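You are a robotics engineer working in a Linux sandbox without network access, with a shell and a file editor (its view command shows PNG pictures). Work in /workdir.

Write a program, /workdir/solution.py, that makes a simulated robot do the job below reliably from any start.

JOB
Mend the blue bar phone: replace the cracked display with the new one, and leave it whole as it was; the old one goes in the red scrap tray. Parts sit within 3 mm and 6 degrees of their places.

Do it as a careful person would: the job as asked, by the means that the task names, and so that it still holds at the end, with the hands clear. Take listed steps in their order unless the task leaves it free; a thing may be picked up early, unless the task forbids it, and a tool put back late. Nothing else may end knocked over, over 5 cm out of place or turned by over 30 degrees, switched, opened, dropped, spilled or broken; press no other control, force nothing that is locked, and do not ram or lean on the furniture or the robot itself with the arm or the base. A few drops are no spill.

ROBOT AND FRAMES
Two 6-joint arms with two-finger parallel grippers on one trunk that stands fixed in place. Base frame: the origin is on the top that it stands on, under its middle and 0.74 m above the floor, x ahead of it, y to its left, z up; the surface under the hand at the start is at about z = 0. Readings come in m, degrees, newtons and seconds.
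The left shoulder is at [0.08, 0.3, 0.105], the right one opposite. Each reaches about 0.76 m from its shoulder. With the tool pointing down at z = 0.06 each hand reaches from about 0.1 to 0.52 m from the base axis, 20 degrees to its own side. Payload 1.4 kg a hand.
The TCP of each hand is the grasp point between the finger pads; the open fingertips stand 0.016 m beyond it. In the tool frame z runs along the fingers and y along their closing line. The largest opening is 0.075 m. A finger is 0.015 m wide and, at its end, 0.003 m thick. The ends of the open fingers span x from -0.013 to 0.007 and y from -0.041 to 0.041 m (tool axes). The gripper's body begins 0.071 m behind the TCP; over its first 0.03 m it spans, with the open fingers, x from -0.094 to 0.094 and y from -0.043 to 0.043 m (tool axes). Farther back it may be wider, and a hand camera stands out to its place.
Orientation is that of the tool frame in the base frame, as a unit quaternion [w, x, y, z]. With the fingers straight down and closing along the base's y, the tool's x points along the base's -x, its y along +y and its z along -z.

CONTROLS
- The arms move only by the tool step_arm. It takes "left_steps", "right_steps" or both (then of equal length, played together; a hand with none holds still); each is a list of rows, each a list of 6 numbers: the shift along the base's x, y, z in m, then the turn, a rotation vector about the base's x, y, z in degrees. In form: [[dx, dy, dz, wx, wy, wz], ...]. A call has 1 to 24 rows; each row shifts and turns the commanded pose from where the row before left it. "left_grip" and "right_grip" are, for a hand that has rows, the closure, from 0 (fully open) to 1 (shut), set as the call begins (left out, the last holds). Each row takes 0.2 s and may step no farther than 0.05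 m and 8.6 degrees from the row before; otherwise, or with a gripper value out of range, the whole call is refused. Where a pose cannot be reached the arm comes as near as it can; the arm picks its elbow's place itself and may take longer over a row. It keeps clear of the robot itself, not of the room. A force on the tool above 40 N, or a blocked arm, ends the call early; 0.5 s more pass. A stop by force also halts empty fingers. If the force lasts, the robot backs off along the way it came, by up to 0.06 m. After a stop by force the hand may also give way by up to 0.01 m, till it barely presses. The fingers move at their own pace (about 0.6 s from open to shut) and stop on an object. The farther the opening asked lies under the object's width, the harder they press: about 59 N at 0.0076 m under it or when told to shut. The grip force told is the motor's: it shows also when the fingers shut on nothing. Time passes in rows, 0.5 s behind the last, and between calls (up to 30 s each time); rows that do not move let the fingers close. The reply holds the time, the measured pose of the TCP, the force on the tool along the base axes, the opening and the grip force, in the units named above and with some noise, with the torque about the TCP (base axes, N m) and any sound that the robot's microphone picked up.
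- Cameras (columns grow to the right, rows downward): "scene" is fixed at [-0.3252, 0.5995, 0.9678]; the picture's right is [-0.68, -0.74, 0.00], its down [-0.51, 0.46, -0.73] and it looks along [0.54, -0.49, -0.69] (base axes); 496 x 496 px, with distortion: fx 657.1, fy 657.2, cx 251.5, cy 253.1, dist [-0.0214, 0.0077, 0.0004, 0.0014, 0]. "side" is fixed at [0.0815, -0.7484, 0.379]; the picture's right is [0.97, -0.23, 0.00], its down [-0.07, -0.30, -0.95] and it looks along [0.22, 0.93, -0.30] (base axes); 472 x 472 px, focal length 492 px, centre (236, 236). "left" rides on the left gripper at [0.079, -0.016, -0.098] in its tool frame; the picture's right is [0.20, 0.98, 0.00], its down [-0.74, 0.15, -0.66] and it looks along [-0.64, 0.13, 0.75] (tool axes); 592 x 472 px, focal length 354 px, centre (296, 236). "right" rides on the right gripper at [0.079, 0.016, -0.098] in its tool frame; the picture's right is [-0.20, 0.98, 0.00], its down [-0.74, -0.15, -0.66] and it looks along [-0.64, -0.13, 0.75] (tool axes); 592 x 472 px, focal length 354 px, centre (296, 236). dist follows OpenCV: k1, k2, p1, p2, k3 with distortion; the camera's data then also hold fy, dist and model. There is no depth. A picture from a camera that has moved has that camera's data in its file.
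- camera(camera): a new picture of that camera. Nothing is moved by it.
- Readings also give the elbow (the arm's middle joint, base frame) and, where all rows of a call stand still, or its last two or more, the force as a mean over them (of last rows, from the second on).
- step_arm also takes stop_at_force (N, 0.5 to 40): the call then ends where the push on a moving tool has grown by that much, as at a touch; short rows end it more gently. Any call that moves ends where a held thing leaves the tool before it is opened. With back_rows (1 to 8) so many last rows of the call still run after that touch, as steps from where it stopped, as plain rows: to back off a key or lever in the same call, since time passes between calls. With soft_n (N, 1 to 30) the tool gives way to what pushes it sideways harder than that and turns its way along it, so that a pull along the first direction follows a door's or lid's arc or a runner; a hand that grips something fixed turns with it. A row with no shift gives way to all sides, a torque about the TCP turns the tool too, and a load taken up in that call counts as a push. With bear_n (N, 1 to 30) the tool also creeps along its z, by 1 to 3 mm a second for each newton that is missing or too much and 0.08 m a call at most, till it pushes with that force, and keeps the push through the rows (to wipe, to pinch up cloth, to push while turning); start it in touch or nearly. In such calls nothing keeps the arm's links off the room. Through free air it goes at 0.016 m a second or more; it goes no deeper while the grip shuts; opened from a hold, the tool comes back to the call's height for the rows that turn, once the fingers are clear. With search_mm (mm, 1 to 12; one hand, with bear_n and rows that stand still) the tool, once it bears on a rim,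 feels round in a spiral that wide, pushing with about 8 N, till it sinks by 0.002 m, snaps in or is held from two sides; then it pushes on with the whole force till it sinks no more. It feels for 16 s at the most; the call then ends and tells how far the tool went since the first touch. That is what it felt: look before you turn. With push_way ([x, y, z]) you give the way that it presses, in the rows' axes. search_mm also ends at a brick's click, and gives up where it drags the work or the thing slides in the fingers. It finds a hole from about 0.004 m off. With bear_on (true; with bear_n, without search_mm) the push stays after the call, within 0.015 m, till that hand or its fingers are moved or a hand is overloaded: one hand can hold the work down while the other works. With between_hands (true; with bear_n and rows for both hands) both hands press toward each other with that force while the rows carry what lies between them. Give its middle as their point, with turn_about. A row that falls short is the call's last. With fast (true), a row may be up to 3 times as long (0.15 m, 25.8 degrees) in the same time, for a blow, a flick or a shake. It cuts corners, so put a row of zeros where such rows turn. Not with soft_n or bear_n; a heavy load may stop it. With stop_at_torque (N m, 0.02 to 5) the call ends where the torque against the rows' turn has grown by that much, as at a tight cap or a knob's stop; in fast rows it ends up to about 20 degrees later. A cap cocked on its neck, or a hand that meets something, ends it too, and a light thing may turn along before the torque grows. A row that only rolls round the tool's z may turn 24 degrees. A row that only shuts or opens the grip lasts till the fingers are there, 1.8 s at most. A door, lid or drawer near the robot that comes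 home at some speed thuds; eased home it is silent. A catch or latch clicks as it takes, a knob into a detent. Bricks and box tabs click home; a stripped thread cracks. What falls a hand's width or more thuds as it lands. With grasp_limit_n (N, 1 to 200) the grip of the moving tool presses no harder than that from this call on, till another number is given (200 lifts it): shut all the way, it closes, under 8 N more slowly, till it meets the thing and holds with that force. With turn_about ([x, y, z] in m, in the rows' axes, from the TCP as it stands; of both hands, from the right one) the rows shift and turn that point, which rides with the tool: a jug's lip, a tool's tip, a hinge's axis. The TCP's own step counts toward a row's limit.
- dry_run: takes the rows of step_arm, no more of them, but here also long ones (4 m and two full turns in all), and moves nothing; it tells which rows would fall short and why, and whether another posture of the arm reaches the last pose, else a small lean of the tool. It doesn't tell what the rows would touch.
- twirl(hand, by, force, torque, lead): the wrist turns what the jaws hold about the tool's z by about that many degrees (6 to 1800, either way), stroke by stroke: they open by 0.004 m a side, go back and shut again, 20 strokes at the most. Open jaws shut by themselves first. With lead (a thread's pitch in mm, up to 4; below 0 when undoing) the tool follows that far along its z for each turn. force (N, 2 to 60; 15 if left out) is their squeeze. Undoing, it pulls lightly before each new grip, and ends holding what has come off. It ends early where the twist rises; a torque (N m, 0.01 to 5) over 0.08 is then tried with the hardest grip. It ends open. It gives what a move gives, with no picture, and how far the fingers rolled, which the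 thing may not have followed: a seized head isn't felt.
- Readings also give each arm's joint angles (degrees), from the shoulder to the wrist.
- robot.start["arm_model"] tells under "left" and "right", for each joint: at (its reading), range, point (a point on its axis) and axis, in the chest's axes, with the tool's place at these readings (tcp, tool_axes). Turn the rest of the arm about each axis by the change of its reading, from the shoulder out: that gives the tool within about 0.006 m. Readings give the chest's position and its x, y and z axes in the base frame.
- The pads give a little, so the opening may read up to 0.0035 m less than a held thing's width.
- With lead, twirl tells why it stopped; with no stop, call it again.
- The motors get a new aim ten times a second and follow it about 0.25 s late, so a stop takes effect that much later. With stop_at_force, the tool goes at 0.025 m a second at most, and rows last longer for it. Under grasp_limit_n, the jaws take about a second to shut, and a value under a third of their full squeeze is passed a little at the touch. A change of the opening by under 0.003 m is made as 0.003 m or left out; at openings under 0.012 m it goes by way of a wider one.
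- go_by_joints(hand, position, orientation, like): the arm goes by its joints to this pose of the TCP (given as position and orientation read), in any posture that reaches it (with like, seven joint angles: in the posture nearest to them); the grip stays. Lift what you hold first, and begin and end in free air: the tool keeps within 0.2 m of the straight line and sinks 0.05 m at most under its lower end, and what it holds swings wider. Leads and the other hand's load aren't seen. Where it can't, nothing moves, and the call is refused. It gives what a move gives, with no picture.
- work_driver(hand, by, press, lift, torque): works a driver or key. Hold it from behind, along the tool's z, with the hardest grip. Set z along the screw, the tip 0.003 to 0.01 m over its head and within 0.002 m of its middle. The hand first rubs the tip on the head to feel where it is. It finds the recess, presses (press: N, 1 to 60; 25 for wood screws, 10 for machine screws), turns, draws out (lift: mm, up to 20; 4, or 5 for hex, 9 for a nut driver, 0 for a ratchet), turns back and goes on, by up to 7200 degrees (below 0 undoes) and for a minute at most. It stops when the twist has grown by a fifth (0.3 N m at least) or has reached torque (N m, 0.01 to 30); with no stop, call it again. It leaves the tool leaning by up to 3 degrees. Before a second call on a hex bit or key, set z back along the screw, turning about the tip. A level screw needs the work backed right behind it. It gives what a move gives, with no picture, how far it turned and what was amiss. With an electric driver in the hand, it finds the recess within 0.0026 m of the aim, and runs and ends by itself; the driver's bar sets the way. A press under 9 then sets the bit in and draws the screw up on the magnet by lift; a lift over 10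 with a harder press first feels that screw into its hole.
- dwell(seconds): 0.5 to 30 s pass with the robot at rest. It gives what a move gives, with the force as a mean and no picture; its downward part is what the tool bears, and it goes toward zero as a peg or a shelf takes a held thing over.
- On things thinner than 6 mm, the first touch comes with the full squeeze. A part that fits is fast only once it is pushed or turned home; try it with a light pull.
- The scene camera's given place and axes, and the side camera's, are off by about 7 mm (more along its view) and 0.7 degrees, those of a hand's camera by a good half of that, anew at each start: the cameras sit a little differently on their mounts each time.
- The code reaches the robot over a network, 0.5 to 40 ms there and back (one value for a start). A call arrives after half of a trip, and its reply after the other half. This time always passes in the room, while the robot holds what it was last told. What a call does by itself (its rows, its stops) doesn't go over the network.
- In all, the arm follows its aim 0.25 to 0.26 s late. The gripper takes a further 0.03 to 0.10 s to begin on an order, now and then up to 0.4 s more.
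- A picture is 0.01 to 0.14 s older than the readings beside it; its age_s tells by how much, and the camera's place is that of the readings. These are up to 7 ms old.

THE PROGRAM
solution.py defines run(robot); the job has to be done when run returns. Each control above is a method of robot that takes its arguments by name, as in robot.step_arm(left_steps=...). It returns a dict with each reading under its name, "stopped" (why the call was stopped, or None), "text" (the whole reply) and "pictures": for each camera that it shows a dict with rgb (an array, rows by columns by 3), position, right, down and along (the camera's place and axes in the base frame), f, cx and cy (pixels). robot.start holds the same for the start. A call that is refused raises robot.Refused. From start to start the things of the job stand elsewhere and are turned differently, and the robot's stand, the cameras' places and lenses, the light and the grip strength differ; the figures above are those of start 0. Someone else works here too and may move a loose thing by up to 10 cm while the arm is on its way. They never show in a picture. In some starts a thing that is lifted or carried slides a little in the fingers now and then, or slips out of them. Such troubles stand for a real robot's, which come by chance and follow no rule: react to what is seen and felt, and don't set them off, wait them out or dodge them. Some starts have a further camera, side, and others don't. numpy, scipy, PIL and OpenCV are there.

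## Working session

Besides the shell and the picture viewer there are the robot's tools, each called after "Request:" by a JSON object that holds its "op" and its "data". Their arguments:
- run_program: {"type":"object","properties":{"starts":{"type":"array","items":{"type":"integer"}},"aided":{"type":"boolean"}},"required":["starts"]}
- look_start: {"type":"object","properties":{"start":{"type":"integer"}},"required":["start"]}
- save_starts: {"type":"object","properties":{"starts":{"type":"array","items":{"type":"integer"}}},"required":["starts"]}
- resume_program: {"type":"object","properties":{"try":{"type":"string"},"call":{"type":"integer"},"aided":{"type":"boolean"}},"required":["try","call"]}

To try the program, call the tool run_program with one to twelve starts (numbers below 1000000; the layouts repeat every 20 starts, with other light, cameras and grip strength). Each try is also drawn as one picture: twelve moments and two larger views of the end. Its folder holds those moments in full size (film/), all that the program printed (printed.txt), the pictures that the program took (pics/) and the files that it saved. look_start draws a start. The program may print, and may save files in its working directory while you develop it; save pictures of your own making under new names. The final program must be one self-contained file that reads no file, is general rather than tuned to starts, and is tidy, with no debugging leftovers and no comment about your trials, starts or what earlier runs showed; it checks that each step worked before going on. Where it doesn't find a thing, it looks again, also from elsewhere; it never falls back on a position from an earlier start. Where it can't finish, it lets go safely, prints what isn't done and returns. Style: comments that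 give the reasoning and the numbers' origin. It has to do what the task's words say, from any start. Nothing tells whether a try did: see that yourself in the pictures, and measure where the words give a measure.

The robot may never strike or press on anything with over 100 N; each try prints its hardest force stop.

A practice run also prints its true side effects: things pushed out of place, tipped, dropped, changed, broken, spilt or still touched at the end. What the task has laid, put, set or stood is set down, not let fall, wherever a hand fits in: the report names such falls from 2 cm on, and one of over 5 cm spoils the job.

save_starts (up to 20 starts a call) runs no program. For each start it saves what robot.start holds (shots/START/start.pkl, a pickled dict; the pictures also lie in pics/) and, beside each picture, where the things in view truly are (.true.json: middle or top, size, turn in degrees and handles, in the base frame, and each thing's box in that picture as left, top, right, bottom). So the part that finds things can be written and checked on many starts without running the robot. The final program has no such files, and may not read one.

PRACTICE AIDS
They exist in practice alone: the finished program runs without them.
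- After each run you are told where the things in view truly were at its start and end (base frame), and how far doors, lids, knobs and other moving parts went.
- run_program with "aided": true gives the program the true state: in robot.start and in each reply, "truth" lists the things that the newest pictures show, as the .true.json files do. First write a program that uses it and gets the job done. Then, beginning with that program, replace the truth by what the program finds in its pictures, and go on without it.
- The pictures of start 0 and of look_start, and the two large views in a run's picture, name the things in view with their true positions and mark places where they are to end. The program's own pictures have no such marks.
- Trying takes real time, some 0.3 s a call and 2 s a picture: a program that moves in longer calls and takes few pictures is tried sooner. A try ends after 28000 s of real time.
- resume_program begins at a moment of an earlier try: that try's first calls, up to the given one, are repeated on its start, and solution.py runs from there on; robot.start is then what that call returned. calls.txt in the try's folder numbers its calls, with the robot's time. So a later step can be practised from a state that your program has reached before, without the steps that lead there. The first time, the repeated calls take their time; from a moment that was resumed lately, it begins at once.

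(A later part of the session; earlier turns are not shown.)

```bash
cd /workdir/dev; cat src/f_job.py
```

```text
# ---------------------------------------------------------------- the job

ROOM = 10                   # the fingers open this much wider than the part
PUSH = 5                    # a piece that is no farther from its seat still overlaps it, and can be pushed home
LIGHT_GRIP = 15             # they meet it with this force, so that it is not jolted more than need be
SPARES = 7, 3, 0            # room to leave for the hand's error; where there is no way with much, less has to do


@dataclass(eq=False)
class Hold:
    """A way to hold a part: the tool's pose in the part's frame, and how much room to leave for the hand's error."""
    cost: float
    arm: Arm
    grasp: np.ndarray
    spare: float


@dataclass(eq=False)
class Place:
    """A pose that a part may have, and what it then rests on."""
    cost: float
    support: Thing
    pose: np.ndarray


class Job(Bench):
    """Moves the parts, one step at a time; after each step the next is chosen from where the parts then are."""

    def __init__(self, robot):
        super().__init__(robot)
        self.setbacks = []          # arms and tool poses at which something has gone wrong
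        self.falls = []             # where parts have slipped from the fingers
        self.blocked = []           # where a part could not be set down
        self.suspects = []          # loose things that someone may have moved into the way of the fingers

    # ------------------------------------------------------------ planning

    def bare_places(self, part, yaws):
        """Places on the table where a part can be laid, the best first.

        The frame has the first choice: with its loose pieces it should go the shortest way, and turn the least.
        """
        middle, cells, cell = MAP
        points = grid(middle, cells, cell)
        taken = self.clutter / self.evidence
        boxes = [(solid[0], pose()) for solid in ROBOT] + [(SHELL, T) for T in self.blocked]
        boxes += [(thing.model.box, thing.pose) for thing in self.things if part not in thing.stack]
        if part is self.cover and self.frame.base is self.phone:
            boxes += [(STEEL, place.pose) for place in self.goals(self.frame, self.table)[:1]]
        for box, T in boxes:
            taken[outside(box, apply(inv(T), points)) < 3] = 100
        # No farther out than the phone, where the arms reach well and the leaflets are not in the way.
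        way, care = points - self.phone.pose[:3, 3], 3 if part is self.frame else 1
        detour = care * norm(way, axis=2) / 150 + np.maximum(norm(way, axis=2) - 200, 0) / 30
        detour += np.maximum(190 - points[..., 0], 0) / 40 + 100 * (way[..., 0] > 12)
        places = []
        for yaw in yaws:
            around = outside(part.model.box, apply(pose(yaw=-yaw), grid(np.zeros(3), 61, cell))) < 14   # for fingers
            cost = cv2.filter2D(taken, -1, around / around.sum()) * 30 + detour
            best = (cost == cv2.erode(cost, np.ones((13, 13)))) & (cost < 12)
            turn = care * abs(wrap(yaw - bearing(part.pose[:3, 0])))
            places += [Place(c + turn / 90, self.table, pose(*p, yaw)) for c, p in zip(cost[best], points[best])]
        return sorted(places, key=lambda place: place.cost)[:150]

    def goals(self, part, destination):
        """The places that the part may have at its destination."""
        if destination is part.home:
            return [Place(0, destination, part.target)]
        if destination is self.table:
            return self.bare_places(part, bearing(part.pose[:3, 0]) + np.arange(0, 360, 30))
        inside = (pose(x, y, 4, yaw) for x in (0, -12, 12, -22, 22) for y in (0, -10, 10) for yaw in range(0, 360, 30))
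        return [Place(abs(T[0, 3]) / 20 + abs(T[1, 3]) / 10, destination, destination.pose @ T) for T in inside
                if outside(BIN_IN, apply(T, part.footprint(0))).max() < -3]     # on the tray's floor, 4 mm thick

    def holds(self, part, askew, spare):
        """The ways to hold a part. Leaning the tool adds reach. What lies askew may have room for the fingers only
        higher up or toward one end, and what has fallen close beside something only on its far side."""
        holds, end = [], part.model.box[2] / 5
        shifts = [(0, 0, 0)] + [(x, 0, z) for x in (0, -end, end) for z in (0, 1.2)][1:] * askew
        if part.wall:
            shifts += [(part.wall[0] - part.pinch[0], side * (part.model.box[3] - part.wall[1]) / 2, 0)
                       for side in (1, -1)]
        turns, leans = range(0, 360, 90), (0, -10, 10, -20, 20)
        for arm, turn, lean, (x, y, z) in itertools.product(self.arms, turns, leans, shifts):
            corner = 5 * np.sin(np.radians(abs(lean)))      # the fingertip is 10 mm wide, so a corner dips
            grasp = pose(x, y, z + corner) @ pose(*part.pinch, turn, lean) @ DOWN @ pose(z=-TIP)
            if part.width(grasp) + ROOM < WIDE and not (x and turn % 180) and not (y and abs(lean) > 10):
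                holds.append(Hold((lean / 10) ** 2 + abs(x) / end + abs(y) / 4 + z, arm, grasp, spare))
        return holds

    def toll(self, hold, place):
        """The cost of having a part at this place with this hold; infinite if that is plainly out of reach.

        Costs only rank the choices. One unit is a lean of 10 degrees, a wrist rolled by 90, or a way of 150 mm.
        """
        arm, tool = hold.arm, place.pose @ hold.grasp
        if abs(arm.heading(tool)[1]) > 135 or not 120 < apart(tool, arm.foot) < 550:
            return np.inf
        setbacks = sum(arm is other and apart(tool, X) < 15 and norm(minus(tool, X)) < 15 for other, X in self.setbacks)
        beyond = apply(tool, BODY)[:, 0].max() - self.phone.pose[0, 3]      # a leaflet stands behind the phone
        return hold.cost / 2 + place.cost + arm.strain(tool) + 2 * setbacks + max(0, beyond - 120) / 20

    def possible(self, part, hold, place):
        """Whether fingers and gripper have room there, and the arm reaches it."""
        arm, tool, spare = hold.arm, place.pose @ hold.grasp, hold.spare
        tips = apply(tool, np.concatenate(arm.fingers(FINGER_SOLID, part.width(hold.grasp) + ROOM)))
        if place.support is part.home:      # a part that has slid between the fingers would land after them
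            if part.by_wall(hold.grasp) or apply(inv(place.pose), tips)[:, 2].min() < .5:
                return False
        elif part is self.held:             # should they land first, the part drops that little
            tips[:, 2] += max(2.5, 1 - tips[:, 2].min())
        elif part.freedom is ASKEW:         # they may be stopped a little short
            tips[:, 2] += 2.5
        return (tips[:, 2].min() > 0 and self.gap(tips, part) > spare / 2
                and self.gap(apply(tool, BODY), part) > spare
                and min(arm.slack(tool), arm.slack(pose(z=30) @ tool)) > 1 + spare / 2
                and self.reaches(arm, *(pose(*shift) @ tool for shift in spare * np.r_[np.eye(2), -np.eye(2)])))

    def plan(self, part, destination, spare):
        """How to hold a part and where to take it: to its destination, or if no hold serves well at both ends, to
        a place on the table where it can be taken afresh, by either hand. None if there is no way."""
        toll, possible = functools.cache(self.toll), functools.cache(functools.partial(self.possible, part))

        def cheapest(routes):
            """Those routes, lists of (hold, place), that can be taken, by their cost. Checks are made when needed."""
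            priced = sorted(((sum(toll(*stop) for stop in route), route) for route in routes), key=lambda r: r[0])
            return ((cost, route) for cost, route in priced if cost < np.inf and all(possible(*s) for s in route))

        goals, here = self.goals(part, destination), Place(0, part.base, part.pose)
        if part is self.held:
            legs = lambda place, hold=Hold(0, part.base, inv(part.local), 0): [[(hold, place)]]
        else:
            holds = self.holds(part, part.freedom is ASKEW, spare)
            legs = lambda place: [[(hold, here), (hold, place)] for hold in holds]
        best = list(itertools.islice(cheapest(leg for goal in goals for leg in legs(goal)), 1))
        if destination is not self.table and not (best and best[0][0] < 6):
            ends = [route[0] for hold in self.holds(part, False, spare)
                    for _, route in itertools.islice(cheapest([(hold, goal)] for goal in goals), 1)]
            ends = sorted(ends, key=lambda end: toll(*end))[:8]
            stops = [Place(1 + place.cost / 4, self.table, place.pose) for place in self.goals(part, self.table)]
            best += itertools.islice(cheapest(leg + [(end[0], stop), end]
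                                              for stop in stops for leg in legs(stop) for end in ends), 1)
        _, route = min(best, key=lambda option: option[0], default=(0, []))
        return next((stop for stop in route if stop[1] is not here), None)

    def pushing_hold(self, piece):
        """If a piece lies partly in its seat: a hold whose fingers close the way that it has to go, or None."""
        x, y, z, _, _, yaw = abs(offset(piece.pose, piece.target))
        if max(x, y, 2 * z, yaw / 4) > PUSH:
            return None
        seat = Place(0, piece.home, piece.target)
        holds = [hold for hold in self.holds(piece, False, 3) if (abs(hold.grasp[0, 1]) > .7) == (x > max(y, .7))]
        return next((hold for hold in sorted(holds, key=lambda hold: self.toll(hold, seat))
                     if self.toll(hold, seat) < 6 and self.possible(piece, hold, seat)), None)

    # ------------------------------------------------------------ handling

    def lookout(self, arm, tool):
        """Above and short of a tool pose, from where the camera sees the place whole."""
        return arm.eased(arm.drawn_in(tool, np.clip(apart(tool, arm.foot) - 170, 0, 30)) @ pose(z=-55))

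    def lose(self, thing):
        """It is not where it was thought to be; a part may even lie on something."""
        thing.put(self.table, thing.pose, ASKEW if thing in self.parts else LEVEL)
        thing.lost = True

    def must(self, seen, thing):
        """Break off the step if a thing has not been seen."""
        if not seen and not (thing is self.held and thing.model.small):     # the fingers hide much of a small part
            if thing.freedom is LEVEL or thing.freedom is ASKEW:
                self.lose(thing)
            elif not self.held:                             # it cannot move, so the hands have lost their bearings
                for arm in self.arms:
                    arm.error = np.zeros(6)
            raise Mishap(f'the {thing.name} is not where it was')

    def must_see(self, picture, *things):
        for thing in things:
            self.must(self.see(picture, thing), thing)

    def shake(self, T):
        """Something has fallen or jammed at T, so what lies open and loose in its seat near by has to be checked."""
        for part in self.parts:
            lid = self.cover if part in self.pieces else self.frame
            if part.base is part.home and not part.snaps and lid.base is not self.phone and apart(part.pose, T) < 130:
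                part.freedom, part.jolted = ASKEW, part in self.pieces

    @staticmethod
    def steer(arm, goal, look, tolerance, tries):
        """Bring the tool to the pose goal(), which each look() renews. At every nudge it sticks and slips by about a
        millimetre, so a close tolerance takes several tries. Returns what the fingertips miss."""
        for _ in range(tries):
            arm.settle(goal(), .75 * tolerance[1], .65 * tolerance[2])
            arm.relax()
            look()
            miss = abs(offset(arm.pose @ pose(z=TIP), goal() @ pose(z=TIP)))
            if (miss < tolerance).all():
                break
        return miss

    def pinch(self, arm, part, grasp, in_seat=False):
        """Steer the fingers round a part, or round its seat, and close them lightly."""
        def look(radius=0):
            self.must(self.spot(arm.photo(), part.anchor, radius * (part.anchor is part)), part.anchor)

        def goal(rise=0):
            return (part.target if in_seat else part.pose) @ pose(z=rise) @ grasp

        planned, width = part.pose, part.width(grasp)
        opening = width + ROOM + 1.5 * PUSH * in_seat
        self.travel(arm, self.lookout(arm, goal()))
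        arm.grip(opening + 4)
        look(130)
        if norm(minus(part.pose, planned)) > 25:
            raise Mishap(f'the {part.name} has moved')
        arm.move(goal(part.model.top + 6), pace=12)
        arm.grip(opening)
        look()
        arm.move(goal(1), pace=6)
        # Along and about the tool's axes. Closing fingers centre a part, but a seat has only half a millimetre of play.
        tolerance, tries = ((2, .45, .8, 2, 2, 1.2), 12) if in_seat else ((2, 1.5, .7, 2, 2, 2), 4)
        if (self.steer(arm, goal, look, tolerance, tries) > [6, 4.5, 2.8, 6, 6, 6]).any():
            raise Mishap(f'the fingers cannot get round the {part.name}')
        arm.grip(0, LIGHT_GRIP)
        if abs(arm.width - width + .5) > 1.8:               # the pads give a little
            part.retry(.5 if arm.width > width else -.5)    # they met the rim, or passed over the part
            arm.grip(opening)
            raise Mishap(f'the fingers missed the {part.name}')

    def pick(self, arm, part, grasp):
        """Grip a part and draw it up."""
        self.pinch(arm, part, grasp)
        arm.grip(0, part.force)
        arm.load, start, part.misses = arm.width, arm.read, 0
        miss = offset(inv(part.pose) @ arm.pose, grasp) * [1, 0, 1, 0, 1, 0]    # the fingers centre and square it
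        part.put(arm, arm.pose @ inv(grasp @ twist(miss)), HELD)
        # A part that is snapped in lets go at 7 to 15 N, and the arm gives about 1.5 mm for each newton.
        arm.lift(11, 4)
        while minus(arm.read, start)[2] < 6:
            if arm.lag < -50:
                arm.relax()
                self.release(arm, part)
                raise Mishap(f'the {part.name} does not come off')
            arm.lift(5, 3)
        self.must_see(arm.photo(), part)

    def push_home(self, arm, piece, grasp):
        """Fingers that close right over the middle of the seat take the piece there, and it drops off its rim."""
        self.pinch(arm, piece, grasp, in_seat=True)
        self.setbacks.append((arm, arm.pose))               # should it not have, another way is tried next
        self.release(arm, piece)
        piece.put(piece.home, piece.target, ASKEW)

    def release(self, arm, part):
        """Let go, and draw back for a look."""
        part.put(self.table, part.pose, ASKEW)
        arm.grip(arm.width + 9)
        arm.lift(part.model.top + 10, 6)
        arm.move(self.lookout(arm, pose(z=-part.model.top - 10) @ arm.pose))
        return arm.photo()

    def lay(self, arm, part, support, goal):
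        """Set a part down on the table or in the tray."""
        place = inv(support.pose) @ goal
        self.travel(arm, goal @ inv(part.local))
        picture = arm.photo()
        self.see(picture, part)
        if support is self.tray:
            self.must(self.see(picture, support, 130), support)
            if apart(support.pose @ place, goal) > 25 or abs(minus(support.pose @ place, goal)[5]) > 15:
                raise Mishap('the tray has moved')
            goal = support.pose @ place
        arm.move(pose(z=6) @ goal @ inv(part.local), pace=6)
        arm.touch_down(goal @ inv(part.local), 2)
        if part.pose[2, 3] > goal[2, 3] + 10:
            self.blocked.append(goal)
            raise Mishap(f'something is in the way of the {part.name}')
        arm.ease_off()
        picture = self.release(arm, part)
        if support is self.tray:
            self.must_see(picture, support)
        part.put(self.table, at_height(levelled(part.pose), goal[2, 3]), LEVEL)
        self.must_see(picture, part)

    def insert(self, arm, part):
        """Put a part into its seat. Most have half a millimetre of play and nothing that guides them in."""
        def look():
            self.must_see(arm.photo(), part.home.anchor, part)

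        def goal(rise=0, aside=0):
            return part.target @ pose(0, aside, rise) @ inv(part.local)

        self.travel(arm, goal())
        look()
        arm.move(goal(part.hover + 4), pace=6)
        look()
        if part in self.pieces:     # rubbing on the rim would twist it in the fingers, so it is let go just above that
            arm.move(goal(part.hover + 1), pace=6)
            if self.steer(arm, lambda: goal(part.hover), look, (.5, .5, 1, 3, 3, 1.2), 20)[:3].max() > 3:
                raise Mishap(f'the {part.name} does not go in')
        else:
            self.land(arm, part, goal, look)
        picture = self.release(arm, part)
        part.put(part.home, part.pose, ASKEW)
        if part.snaps:
            self.judge(picture, part)
        if part is self.frame:      # on its way a piece may have hopped onto its rim, and the cover would hide that
            for piece in (piece for piece in self.pieces if piece.base is part):
                piece.freedom = ASKEW
                self.confirm(picture, piece)

    def land(self, arm, part, goal, look):
        """Friction bends each descent. So the part is set down lightly, and lifted and aimed afresh until it is seen
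        to be in. Only then is it pressed, if it has to snap."""
        for aside in (0, 0, 0, -.4, .4, 0, -.7, .7, -1, 1):
            arm.sounds = ''
            arm.settle(goal(part.hover + 4, aside), .6, 1.5)
            arm.touch_down(goal(0, aside), 1.3)
            look()
            if (part.misfit(part.pose) < part.fit).all():
                break
            arm.move(goal(part.hover + 5), pace=6)
        else:
            raise Mishap(f'the {part.name} does not go in')
        while part.snaps and 'snap' not in arm.sounds:
            if arm.force[2] > 33 or arm.lag > 55:           # it takes about 15 N, and the robot stops at 40 N
                arm.relax()
                self.shake(part.pose)
                raise Mishap(f'the {part.name} does not snap in')
            arm.lift(-4, 2)
        arm.ease_off()

    def confirm(self, picture, part):
        """Take a part as seated, if it is plainly seen to lie flat in its seat."""
        flat = self.sighting(picture, part, part.target, LEVEL)
        if flat.score > .78 and part.seated_at(flat.true):
            part.put(part.home, flat.true if part in self.pieces else part.target, FIXED)
        return part.freedom is FIXED

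    def judge(self, picture, part):
        """Decide whether a part sits in its seat or lies loose. False if the picture does not show."""
        if not self.see(picture, part.home.anchor):
            return False
        if not self.confirm(picture, part):
            if not self.spot(picture, part, 0):
                return False
            if part.seated_at(part.pose):
                part.put(part.home, part.target, FIXED)
            else:
                part.put(self.table, part.pose, part.freedom)
        part.jolted = 0 if part.freedom is FIXED else max(0, part.jolted - 1 / 3)
        return True

    def check(self, part):
        """Judge a part from above; from the side, lying on the rim is hard to tell from lying a little aside."""
        pictures = itertools.chain(self.pictures_of(part.pose, 2, steep=True), self.pictures_of(part.pose, 2))
        self.must(any(self.judge(picture, part) for picture in pictures), part)

    # ------------------------------------------------------------ the order of things

    def to_do(self):
        """The parts that are not yet where they next belong, each with that place."""
        def pending(*steps):
            return [(part, place) for part, place in steps
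                    if part.base is not place or part.lost or part.freedom is ASKEW]

        def urgency(piece):         # first those that have yet to be looked at, then those whose seats are free
            return piece.base is self.frame or piece.lost, self.headroom(apply(piece.target, piece.footprint(0)), piece)

        if not self.old.lost and self.old.base is self.table:
            inside = apply(inv(self.tray.pose), self.old.pose[:3, 3])
            if outside(BIN_IN, inside) < -17 and inside[2] < 9:
                self.old.put(self.tray, self.old.pose, FIXED)
        displays = pending((self.old, self.tray), (self.new, self.phone))
        pieces = pending(*((piece, self.frame) for piece in sorted(self.pieces, key=urgency, reverse=True)))
        opening = pending((self.cover, self.table)) if displays or pieces else []
        if displays or pieces and self.frame.base is not self.phone:
            opening += pending((self.frame, self.table))
        # A display that has fallen may lie on the pieces; otherwise a piece may have fallen into the displays' way.
        fallen = any(part is self.held or part.base is self.table and part.freedom is ASKEW for part, _ in displays)
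        closing = pending((self.frame, self.phone), (self.cover, self.phone))
        return opening + (displays + pieces if fallen else pieces + displays) + closing

    def find(self, thing):
        """Look where it was last (it may have been moved by 100 mm), where something has fallen, then everywhere."""
        places = [thing.pose] + [T for T in self.falls[::-1] if 50 < apart(T, thing.pose) < 200][:1]
        if not any(self.inspect(thing, T, 140, 3) for T in places):
            self.search(thing)

    def advance(self, part, destination):
        """One step toward having the part at its destination: find it, check it, pick it up, or put it down."""
        held = self.held
        if held and held.base.emptied:                      # it has slipped out, and lies somewhere below
            held.base.load = 0
            held.put(self.table, at_height(held.pose, 0), ASKEW)
            self.falls.append(held.pose)
            self.shake(held.pose)
            return self.lose(held)
        if held and (held is not part or destination.lost):
            part, destination = held, self.table
        while self.suspects and not held:
            thing = self.suspects.pop()
            self.inspect(thing, thing.pose, 130, 2)
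        for thing in (part, destination):
            if thing.lost:
                return self.find(thing)
        if part.base is part.home and part.freedom is ASKEW:
            return self.check(part)
        push = not held and destination is self.frame and self.pushing_hold(part)
        plans = (self.plan(part, goal, spare) for goal in [destination] + [self.table] * bool(held) for spare in SPARES)
        hold, place = (push, None) if push else next(filter(None, plans), (None, None))
        if not hold:
            return self.reconsider(part, destination)
        arm, tool = hold.arm, (place.pose if held else part.pose) @ hold.grasp
        try:
            if push:
                self.push_home(arm, part, hold.grasp)
            elif not held:
                self.pick(arm, part, hold.grasp)
            elif place.support is part.home:
                self.insert(arm, part)
            else:
                self.lay(arm, part, place.support, place.pose)
        except Mishap:
            if not arm.emptied:                             # a slip is chance; anything else may happen again
                self.setbacks.append((arm, tool))
            if not self.held and not part.lost:
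                self.reconsider(part, destination)
            raise

    def reconsider(self, part, destination):
        """A part could not be taken. If that happens again, things may not lie as they seem to: look afresh."""
        part.misses += 1
        if part.misses > 12:
            raise Failure(f'the hands cannot bring the {part.name} to the {destination.name}')
        if part.misses % 2 == 0:
            self.suspects = [thing for thing in self.things if thing.freedom is LEVEL and thing not in part.stack
                             and (thing is destination or apart(thing.pose, part.pose) < 200)]
            if part.base is self.table:
                self.lose(part)

    def mend(self):
        """Find the things, then take one step after another until nothing is left to do."""
        for picture in self.search(self.phone, self.new, self.tray):
            self.note(picture)
        for _ in range(150):                                # thirteen steps do it if nothing goes wrong
            steps = self.to_do()
            if not steps:
                return
            try:
                self.advance(*steps[0])
            except Mishap as mishap:
                print('again:', mishap)
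        raise Failure('too many steps went wrong')

    def set_down(self, anywhere):
        """Lay what is still held on a bare place, or anywhere: straight down from where it is."""
        if self.held and anywhere:
            self.held.base.touch_down(at_height(self.held.base.pose, TIP), 3)
            self.held.base.ease_off()
            self.release(self.held.base, self.held)
        elif self.held:
            self.advance(self.held, self.table)

    def withdraw(self):
        """Empty the hands and park them, as far as that can be done."""
        for step, argument in [(self.set_down, False), (self.set_down, True)] + [(self.park, arm) for arm in self.out]:
            try:
                step(argument)
            except (Failure, Mishap, self.robot.Refused) as trouble:
                print('while withdrawing:', trouble)


def run(robot):
    job = Job(robot)
    try:
        job.mend()
        print('done')
    except Exception as trouble:                            # whatever it is, the hands still have to let go safely
        print(f'stopped by {type(trouble).__name__}:', trouble)
        print('not done:', ', '.join(f'{part.name} to {place.name}' for part, place in job.to_do()))
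    job.withdraw()
```

```bash
cd /workdir/dev; cat src/d_arm.py; cat src/a_geom.py
```

```text
# ---------------------------------------------------------------- the arms

# The sizes of the gripper are from the robot's data; the finger's outline was triangulated like those of the parts.
DOWN = pose(pitch=180)      # fingers down, closing along y, the camera behind them and looking ahead
TIP = 16                    # the fingertips stand this far beyond the TCP
WIDE = 75                   # the largest opening
# The outline of a finger as its camera sees it: tool frame, y counted outward from the gripping face.
FINGER = np.array([[5, 7.63, -10.56], [5.6, 2.47, 15.98], [4.58, 0, 16.09], [-5.55, 0, 15.93], [-23.92, 0, -4.1]])
FINGER_SOLID = np.linspace(*([(x, y, z) for x in (back, 5.6) for y in (0, thickness)]
                             for back, thickness, z in ((-5.6, 3, 16), (-24, 6.4, -4))), 5).reshape(-1, 3)
FINGER_ROOT = np.array([[-50, 0, -45], [-20, 30, -70], [12, 60, -50], [12, 42, -42]])
BODY = np.array([(x, y, -71) for x in np.linspace(-94, 94, 11) for y in (-43, 0, 43)]
                + [(115, y, -98) for y in (-35, 0, 35)])        # the gripper's underside, and its camera
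BODY_ROW = 420              # from this row of a hand's picture on, the gripper's body is in the way


class Arm:
    """One arm with its hand and camera. `pose` is where the tool truly is, as far as the pictures have shown."""

    def __init__(self, robot, side):
        self.robot, self.side, self.sign = robot, side, 1 if side == 'left' else -1
        self.take(robot.start)
        self.command = self.read.copy()
        self.error = np.zeros(6)                            # the true pose less the reading
        self.mount, self.calibrated = inv(self.read) @ camera_pose(robot.start['pictures'][side]), False
        self.load, self.sounds = 0, ''                      # the width of what is held; what has been heard
        model, chest = robot.start['arm_model'][side], np.multiply(robot.start['chest position'], 1000)
        real = np.any(model['axis'], axis=1)                # the list of seven has one joint that is not there
        self.axes, self.pivots = unit(np.array(model['axis'])[real]), np.array(model['point'])[real] * 1000 + chest
        self.angles, self.ranges = np.array(model['at'])[real], np.array(model['range'])[real]
        self.tool = pose(*(np.multiply(model['tcp'], 1000) + chest))
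        self.tool[:3, :3] = np.transpose(model['tool_axes'])
        self.foot = pose(*self.pivots[0][:2])

    @property
    def pose(self):
        return plus(self.read, self.error)

    @property
    def lag(self):
        """How far the tool has stayed above its command."""
        return self.read[2, 3] - self.command[2, 3]

    @property
    def strayed(self):
        """How far the tool is from its command."""
        return norm(self.read[:3, 3] - self.command[:3, 3])

    @property
    def emptied(self):
        """Whether the fingers have lost what they held."""
        return self.width < self.load - 3

    def take(self, reply):
        """Keep the readings of a reply."""
        self.read = pose(*np.multiply(reply[self.side + '_position'], 1000))
        self.read[:3, :3] = Rotation.from_quat(np.roll(reply[self.side + '_orientation'], -1)).as_matrix()
        self.force = np.array(reply[self.side + '_contact_force'])
        self.width, self.squeeze = reply[self.side + '_grip_width'] * 1000, reply[self.side + '_grip_force']

    def heading(self, T):
        """The bearing of a tool pose from the arm's foot, and how far the wrist is rolled from that bearing."""
        out = bearing(T[:3, 3] - self.foot[:3, 3])
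        return out, wrap(bearing(T[:3, 1]) - 90 - out)

    def slack(self, T):
        """Degrees that the joints have left to their limits at this tool pose; below 0 if it is out of reach."""
        T = plus(T, -self.error)
        out, roll = self.heading(T)
        q = np.array([-self.sign * out, 20, 90, 70, 90, self.sign * roll])      # elbow up; the arms are mirror images
        for _ in range(12):
            X, axes, pivots = np.eye(4), [], []
            for axis, pivot, angle in zip(self.axes, self.pivots, q - self.angles):
                axes.append(X[:3, :3] @ axis)
                pivots.append(apply(X, pivot))
                turn = twist(np.r_[0, 0, 0, axis * angle])
                turn[:3, 3] = pivot - apply(turn, pivot)
                X = X @ turn
            X = X @ self.tool
            miss = minus(T, X)
            if abs(miss).max() < .3:
                return min((q - self.ranges[:, 0]).min(), (self.ranges[:, 1] - q).min())
            J = np.c_[np.radians(np.cross(axes, X[:3, 3] - pivots)), axes]
            q = q + np.clip(np.linalg.solve(J @ J.T + 1e-3 * np.eye(6), J @ miss), -25, 25)
        return -1

    def strain(self, T):
        """A cost for holding the tool so: a wrist rolled far, and an arm stretched or folded, are less sure."""
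        return (self.heading(T)[1] / 90) ** 2 + ((apart(T, self.foot) - 280) / 150) ** 2

    def drawn_in(self, T, distance):
        """This pose, shifted toward the arm's foot."""
        return pose(*unit(self.foot[:2, 3] - T[:2, 3]) * distance) @ T

    def eased(self, T):
        """This pose, or if it is out of reach the nearest one toward the foot that is not."""
        return next((X for X in (self.drawn_in(T, d) for d in range(0, 120, 10)) if self.slack(X) > 1), T)

    def rows(self, poses):
        """The steps from the command through these poses in the robot's units, and the command after them."""
        rows, command = [], self.command
        for T in poses:
            row = minus(T, command).round(1)                # as the robot rounds it, so the command stays known
            command = plus(command, row)
            rows.append((row / [1000, 1000, 1000, 1, 1, 1]).tolist())
        return {self.side + '_steps': rows}, command

    def play(self, poses, **options):
        """Lead the command through these poses, 0.2 s each. False if the arm could not reach one of them."""
        reached = True
        while len(poses):
            rows, self.command = self.rows(poses[:24])
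            reply, poses = self.robot.step_arm(**rows, **options), poses[24:]
            self.take(reply)
            self.sounds += ' '.join(line for line in reply['text'].splitlines() if line.startswith('heard'))
            if reply['stopped'] or 'short by' in reply['text']:
                self.command, reached, poses = self.read.copy(), False, []      # the robot goes on from where it is
            if reply['stopped'] or self.emptied:
                raise Mishap(f"the {self.side} arm: {reply['stopped'] or 'the fingers are empty'}")
        return reached

    def line(self, A, B, pace):
        """Poses from A to B, at most pace mm and 8 degrees apart (a row may turn 8.6); the wrist rolls evenly."""
        (out, roll), (end_out, end_roll) = self.heading(A), self.heading(B)
        rest = minus(plus(B, [0, 0, 0, 0, 0, out + roll - end_out - end_roll]), A)
        turning = abs(end_roll - roll) + norm(rest[3:]) + .42 * norm(rest[:2])      # degrees a mm, close to the foot
        count = int(max(norm(rest[:3]) / pace, turning / 8)) + 1
        poses = [(t, plus(A, rest * t)) for t in np.arange(1, count + 1) / count]
        return [plus(T, [0, 0, 0, 0, 0, self.heading(T)[0] - out + t * (end_roll - roll)]) for t, T in poses]

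    def move(self, *stops, pace=25):
        """Go through these tool poses. False if one of them is out of reach."""
        poses = [self.command]
        for T in stops:
            poses += self.line(poses[-1], plus(T, -self.error), pace)
        return self.play(poses[1:] + poses[-1:])

    def lift(self, rise, pace):
        """Move the command up or down, wherever the arm itself has got to."""
        return self.move(pose(z=rise) @ plus(self.command, self.error), pace=pace)

    def nudge(self, T, sink=None):
        """Add to the command what the tool still lacks to be at T; with sink, go down by that whatever T's height."""
        miss = np.clip(minus(T, self.pose), -3, 3)
        if sink:
            miss[2] = -sink
        if not self.play([plus(self.command, miss)]):
            raise Mishap(f'the {self.side} arm is at the end of its reach')

    def settle(self, T, aside, above):
        """Friction leaves the tool up to 2.5 mm from its command; nudges take up that slack without overshooting.
        Three times that much means that the tool is blocked."""
        for _ in range(8):
            if (abs(minus(T, self.pose)) > [aside, aside, above, .8, .8, .6]).any() and self.strayed < 7.5:
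                self.nudge(T)

    def relax(self):
        """Bring the command to where the tool is, so that it neither presses nor creeps on."""
        self.move(self.pose, pace=8)

    def ease_off(self):
        """Take all but a little of the pressure off what is held, so that the arm does not jump when it lets go."""
        self.move(pose(z=-1) @ self.pose, pace=4)

    def touch_down(self, T, step):
        """Go straight down toward T in steps, until the tool stays behind by more than friction explains. The force
        readings are too rough for this; a lag of 12 mm means about 8 N."""
        stalls = 0
        while stalls < 2 and self.lag < 12:
            if self.pose[2, 3] < T[2, 3] - 15:
                raise Mishap('nothing was touched')
            height = self.read[2, 3]
            self.nudge(T, step)
            stalls = stalls + 1 if self.lag > 3 and height - self.read[2, 3] < step / 3 else 0

    def grip(self, opening, force=200):
        """Open or shut the fingers, which takes them a second. A force of 200 means no limit."""
        self.load = 0
        self.play([self.command] * 5, grasp_limit_n=force, **{self.side + '_grip': 1 - min(opening / WIDE, 1)})

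    def fingers(self, shape, opening=None):
        """These points of a finger, for both fingers, in the tool frame."""
        return [(shape + [0, (opening or self.width) / 2, 0]) * [1, side, 1] for side in (1, -1)]

    def photo(self):
        """A new picture of the hand's camera, with the gripper masked out."""
        picture = Picture(self.robot.camera(camera=self.side)['pictures'][self.side], self.pose @ self.mount, self)
        for finger in self.fingers(np.r_[FINGER, FINGER_ROOT]):
            cv2.fillPoly(picture.mask, [picture.project(apply(self.pose, finger)).round().astype(np.int32)], 1)
        picture.mask[BODY_ROW:] = 1
        picture.mask = cv2.dilate(picture.mask, np.ones((7, 7), np.uint8))
        return picture

    def calibrate(self, pictures):
        """Find where the camera truly sits on the hand from the outline of the fingers, and correct the pictures.

        In the mean of pictures from several places the background is blurred and the fingers are not.
        """
        lens = self.robot.start['pictures'][self.side]
        mean = Picture(dict(lens, rgb=np.mean([picture.rgb for picture in pictures], 0)), self.mount)
        edges = np.array([(*point, *unit(b - a) * side, *DARK)
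                          for side, finger in zip((1, -1), self.fingers(FINGER)) for a, b in zip(finger, finger[1:])
                          for point in np.linspace(a, b, int(norm(b - a) / 1.5) + 2)[1:-1]])
        spread = np.diag([4, 4, 5, .2, .2, .2]) ** 2        # a turn of the camera looks just like a shift
        shifts = itertools.product(range(-9, 10, 3), range(-9, 10, 3), range(-12, 13, 6))
        seen, score = max((mean.fit(edges, pose(), spread, pose(*self.mount[:3, :3] @ shift)) for shift in shifts),
                          key=lambda fit: fit[1])
        if score > .8:                                      # a fit to only one finger scores under 0.7
            correction = inv(self.mount) @ inv(seen) @ self.mount
            self.mount, self.calibrated = self.mount @ correction, True
            for picture in pictures:
                picture.camera = picture.camera @ correction


"""Replace the cracked display of the blue bar phone.

The phone is a stack: rear housing (fast in its holder), display, steel frame (which carries the keys and the
earpiece) and front cover. So cover and frame are laid on the table, the cracked display goes into the scrap
tray, the new one into its seat, and frame and cover are pressed back on until they snap.

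The arms are soft and their readings are off by millimetres and degrees, while the parts fit to half a millimetre.
So every grasp and every fit is steered by the hand's own camera: edge models of the things are fitted to its
pictures, which tells where they are relative to the fingers and to each other.

Any part may slip from the fingers, and someone may move a loose thing. So there is no fixed script: the program
keeps track of what lies on what, and after each step it chooses the next one from that.

Lengths are in mm, angles in degrees, forces in N. A pose is a 4 x 4 matrix, in the base frame unless said otherwise.
"""
import functools
import itertools
from collections import namedtuple
from dataclasses import dataclass

import cv2
import numpy as np
from numpy.linalg import inv, norm
from scipy import fft
from scipy.optimize import linprog
from scipy.spatial.transform import Rotation


class Mishap(Exception):
    """A step went wrong, but may be tried again."""


class Failure(Exception):
    """The job cannot be finished."""


# ---------------------------------------------------------------- geometry

def pose(x=0., y=0., z=0., yaw=0., pitch=0.):
    """The pose at this point, pitched about y and then turned about z."""
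    T = np.eye(4)
    T[:3, :3] = Rotation.from_euler('yz', [pitch, yaw], degrees=True).as_matrix()
    T[:3, 3] = x, y, z
    return T


def plus(T, step):
    """T shifted by step[:3] and turned about its own origin by the rotation vector step[3:]."""
    X = T.copy()
    X[:3, 3] += step[:3]
    X[:3, :3] = cv2.Rodrigues(np.radians(step[3:]))[0] @ T[:3, :3]
    return X


def minus(A, B):
    """The step that takes B to A."""
    return np.r_[A[:3, 3] - B[:3, 3], Rotation.from_matrix(A[:3, :3] @ B[:3, :3].T).as_rotvec(degrees=True)]


def twist(step):
    """A step as a pose: T @ twist(step) takes it along T's own axes."""
    return plus(np.eye(4), step)


def offset(A, B):
    """The step that takes B to A, along the axes of B."""
    return minus(inv(B) @ A, np.eye(4))


def at_height(T, z):
    return pose(z=z - T[2, 3]) @ T


def levelled(T):
    return pose(*T[:3, 3], bearing(T[:3, 0]))


def apply(T, points):
    return np.asarray(points, float) @ T[:3, :3].T + T[:3, 3]


def unit(v):
    return v / (norm(v, axis=-1, keepdims=True) + 1e-12)


def wrap(angle):
    return (angle + 180) % 360 - 180


def bearing(v):
    return np.degrees(np.arctan2(v[1], v[0]))


def apart(A, B):
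    """Distance of two poses as seen from above."""
    return norm(A[:2, 3] - B[:2, 3])


def grid(middle, cells, cell):
    """A level square of points round middle."""
    steps = (np.arange(cells) - cells // 2) * cell
    return middle + np.dstack([*np.meshgrid(steps, steps, indexing='ij'), np.zeros((cells, cells))])


def outside(box, points):
    """Signed distance from a rounded box (middle x, middle y, length, width, corner radius), seen from above."""
    x, y, length, width, radius = box
    d = abs(points[..., :2] - [x, y]) - [length / 2 - radius, width / 2 - radius]
    return norm(np.maximum(d, 0), axis=-1) + np.minimum(d.max(-1), 0) - radius


def outside_solid(solid, points):
    """The same for a solid (box, bottom, top, holes...)."""
    return np.max([outside(solid[0], points)] + [-outside(hole, points) for hole in solid[3:]], axis=0)


def outline(box, spacing):
    """Points round a rounded box, and the outward normal at each."""
    x, y, length, width, radius = box
    a, b = length / 2 - radius, width / 2 - radius
    middles = lambda n: (np.arange(n) + .5) / max(n, 1)
    long, short = (2 * middles(round(2 * half / spacing)) - 1 for half in (a, b))
    arc = middles(max(1, round(np.pi / 2 * radius / spacing))) * np.pi / 2
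    half = ([(a, b * t, 1, 0) for t in short] + [(a, b, np.cos(t), np.sin(t)) for t in arc]
            + [(a * t, b, 0, 1) for t in long] + [(-a, b, -np.sin(t), np.cos(t)) for t in arc])
    both = np.r_[half, np.negative(half)]
    return both[:, :2] + radius * both[:, 2:] + [x, y], both[:, 2:]
```

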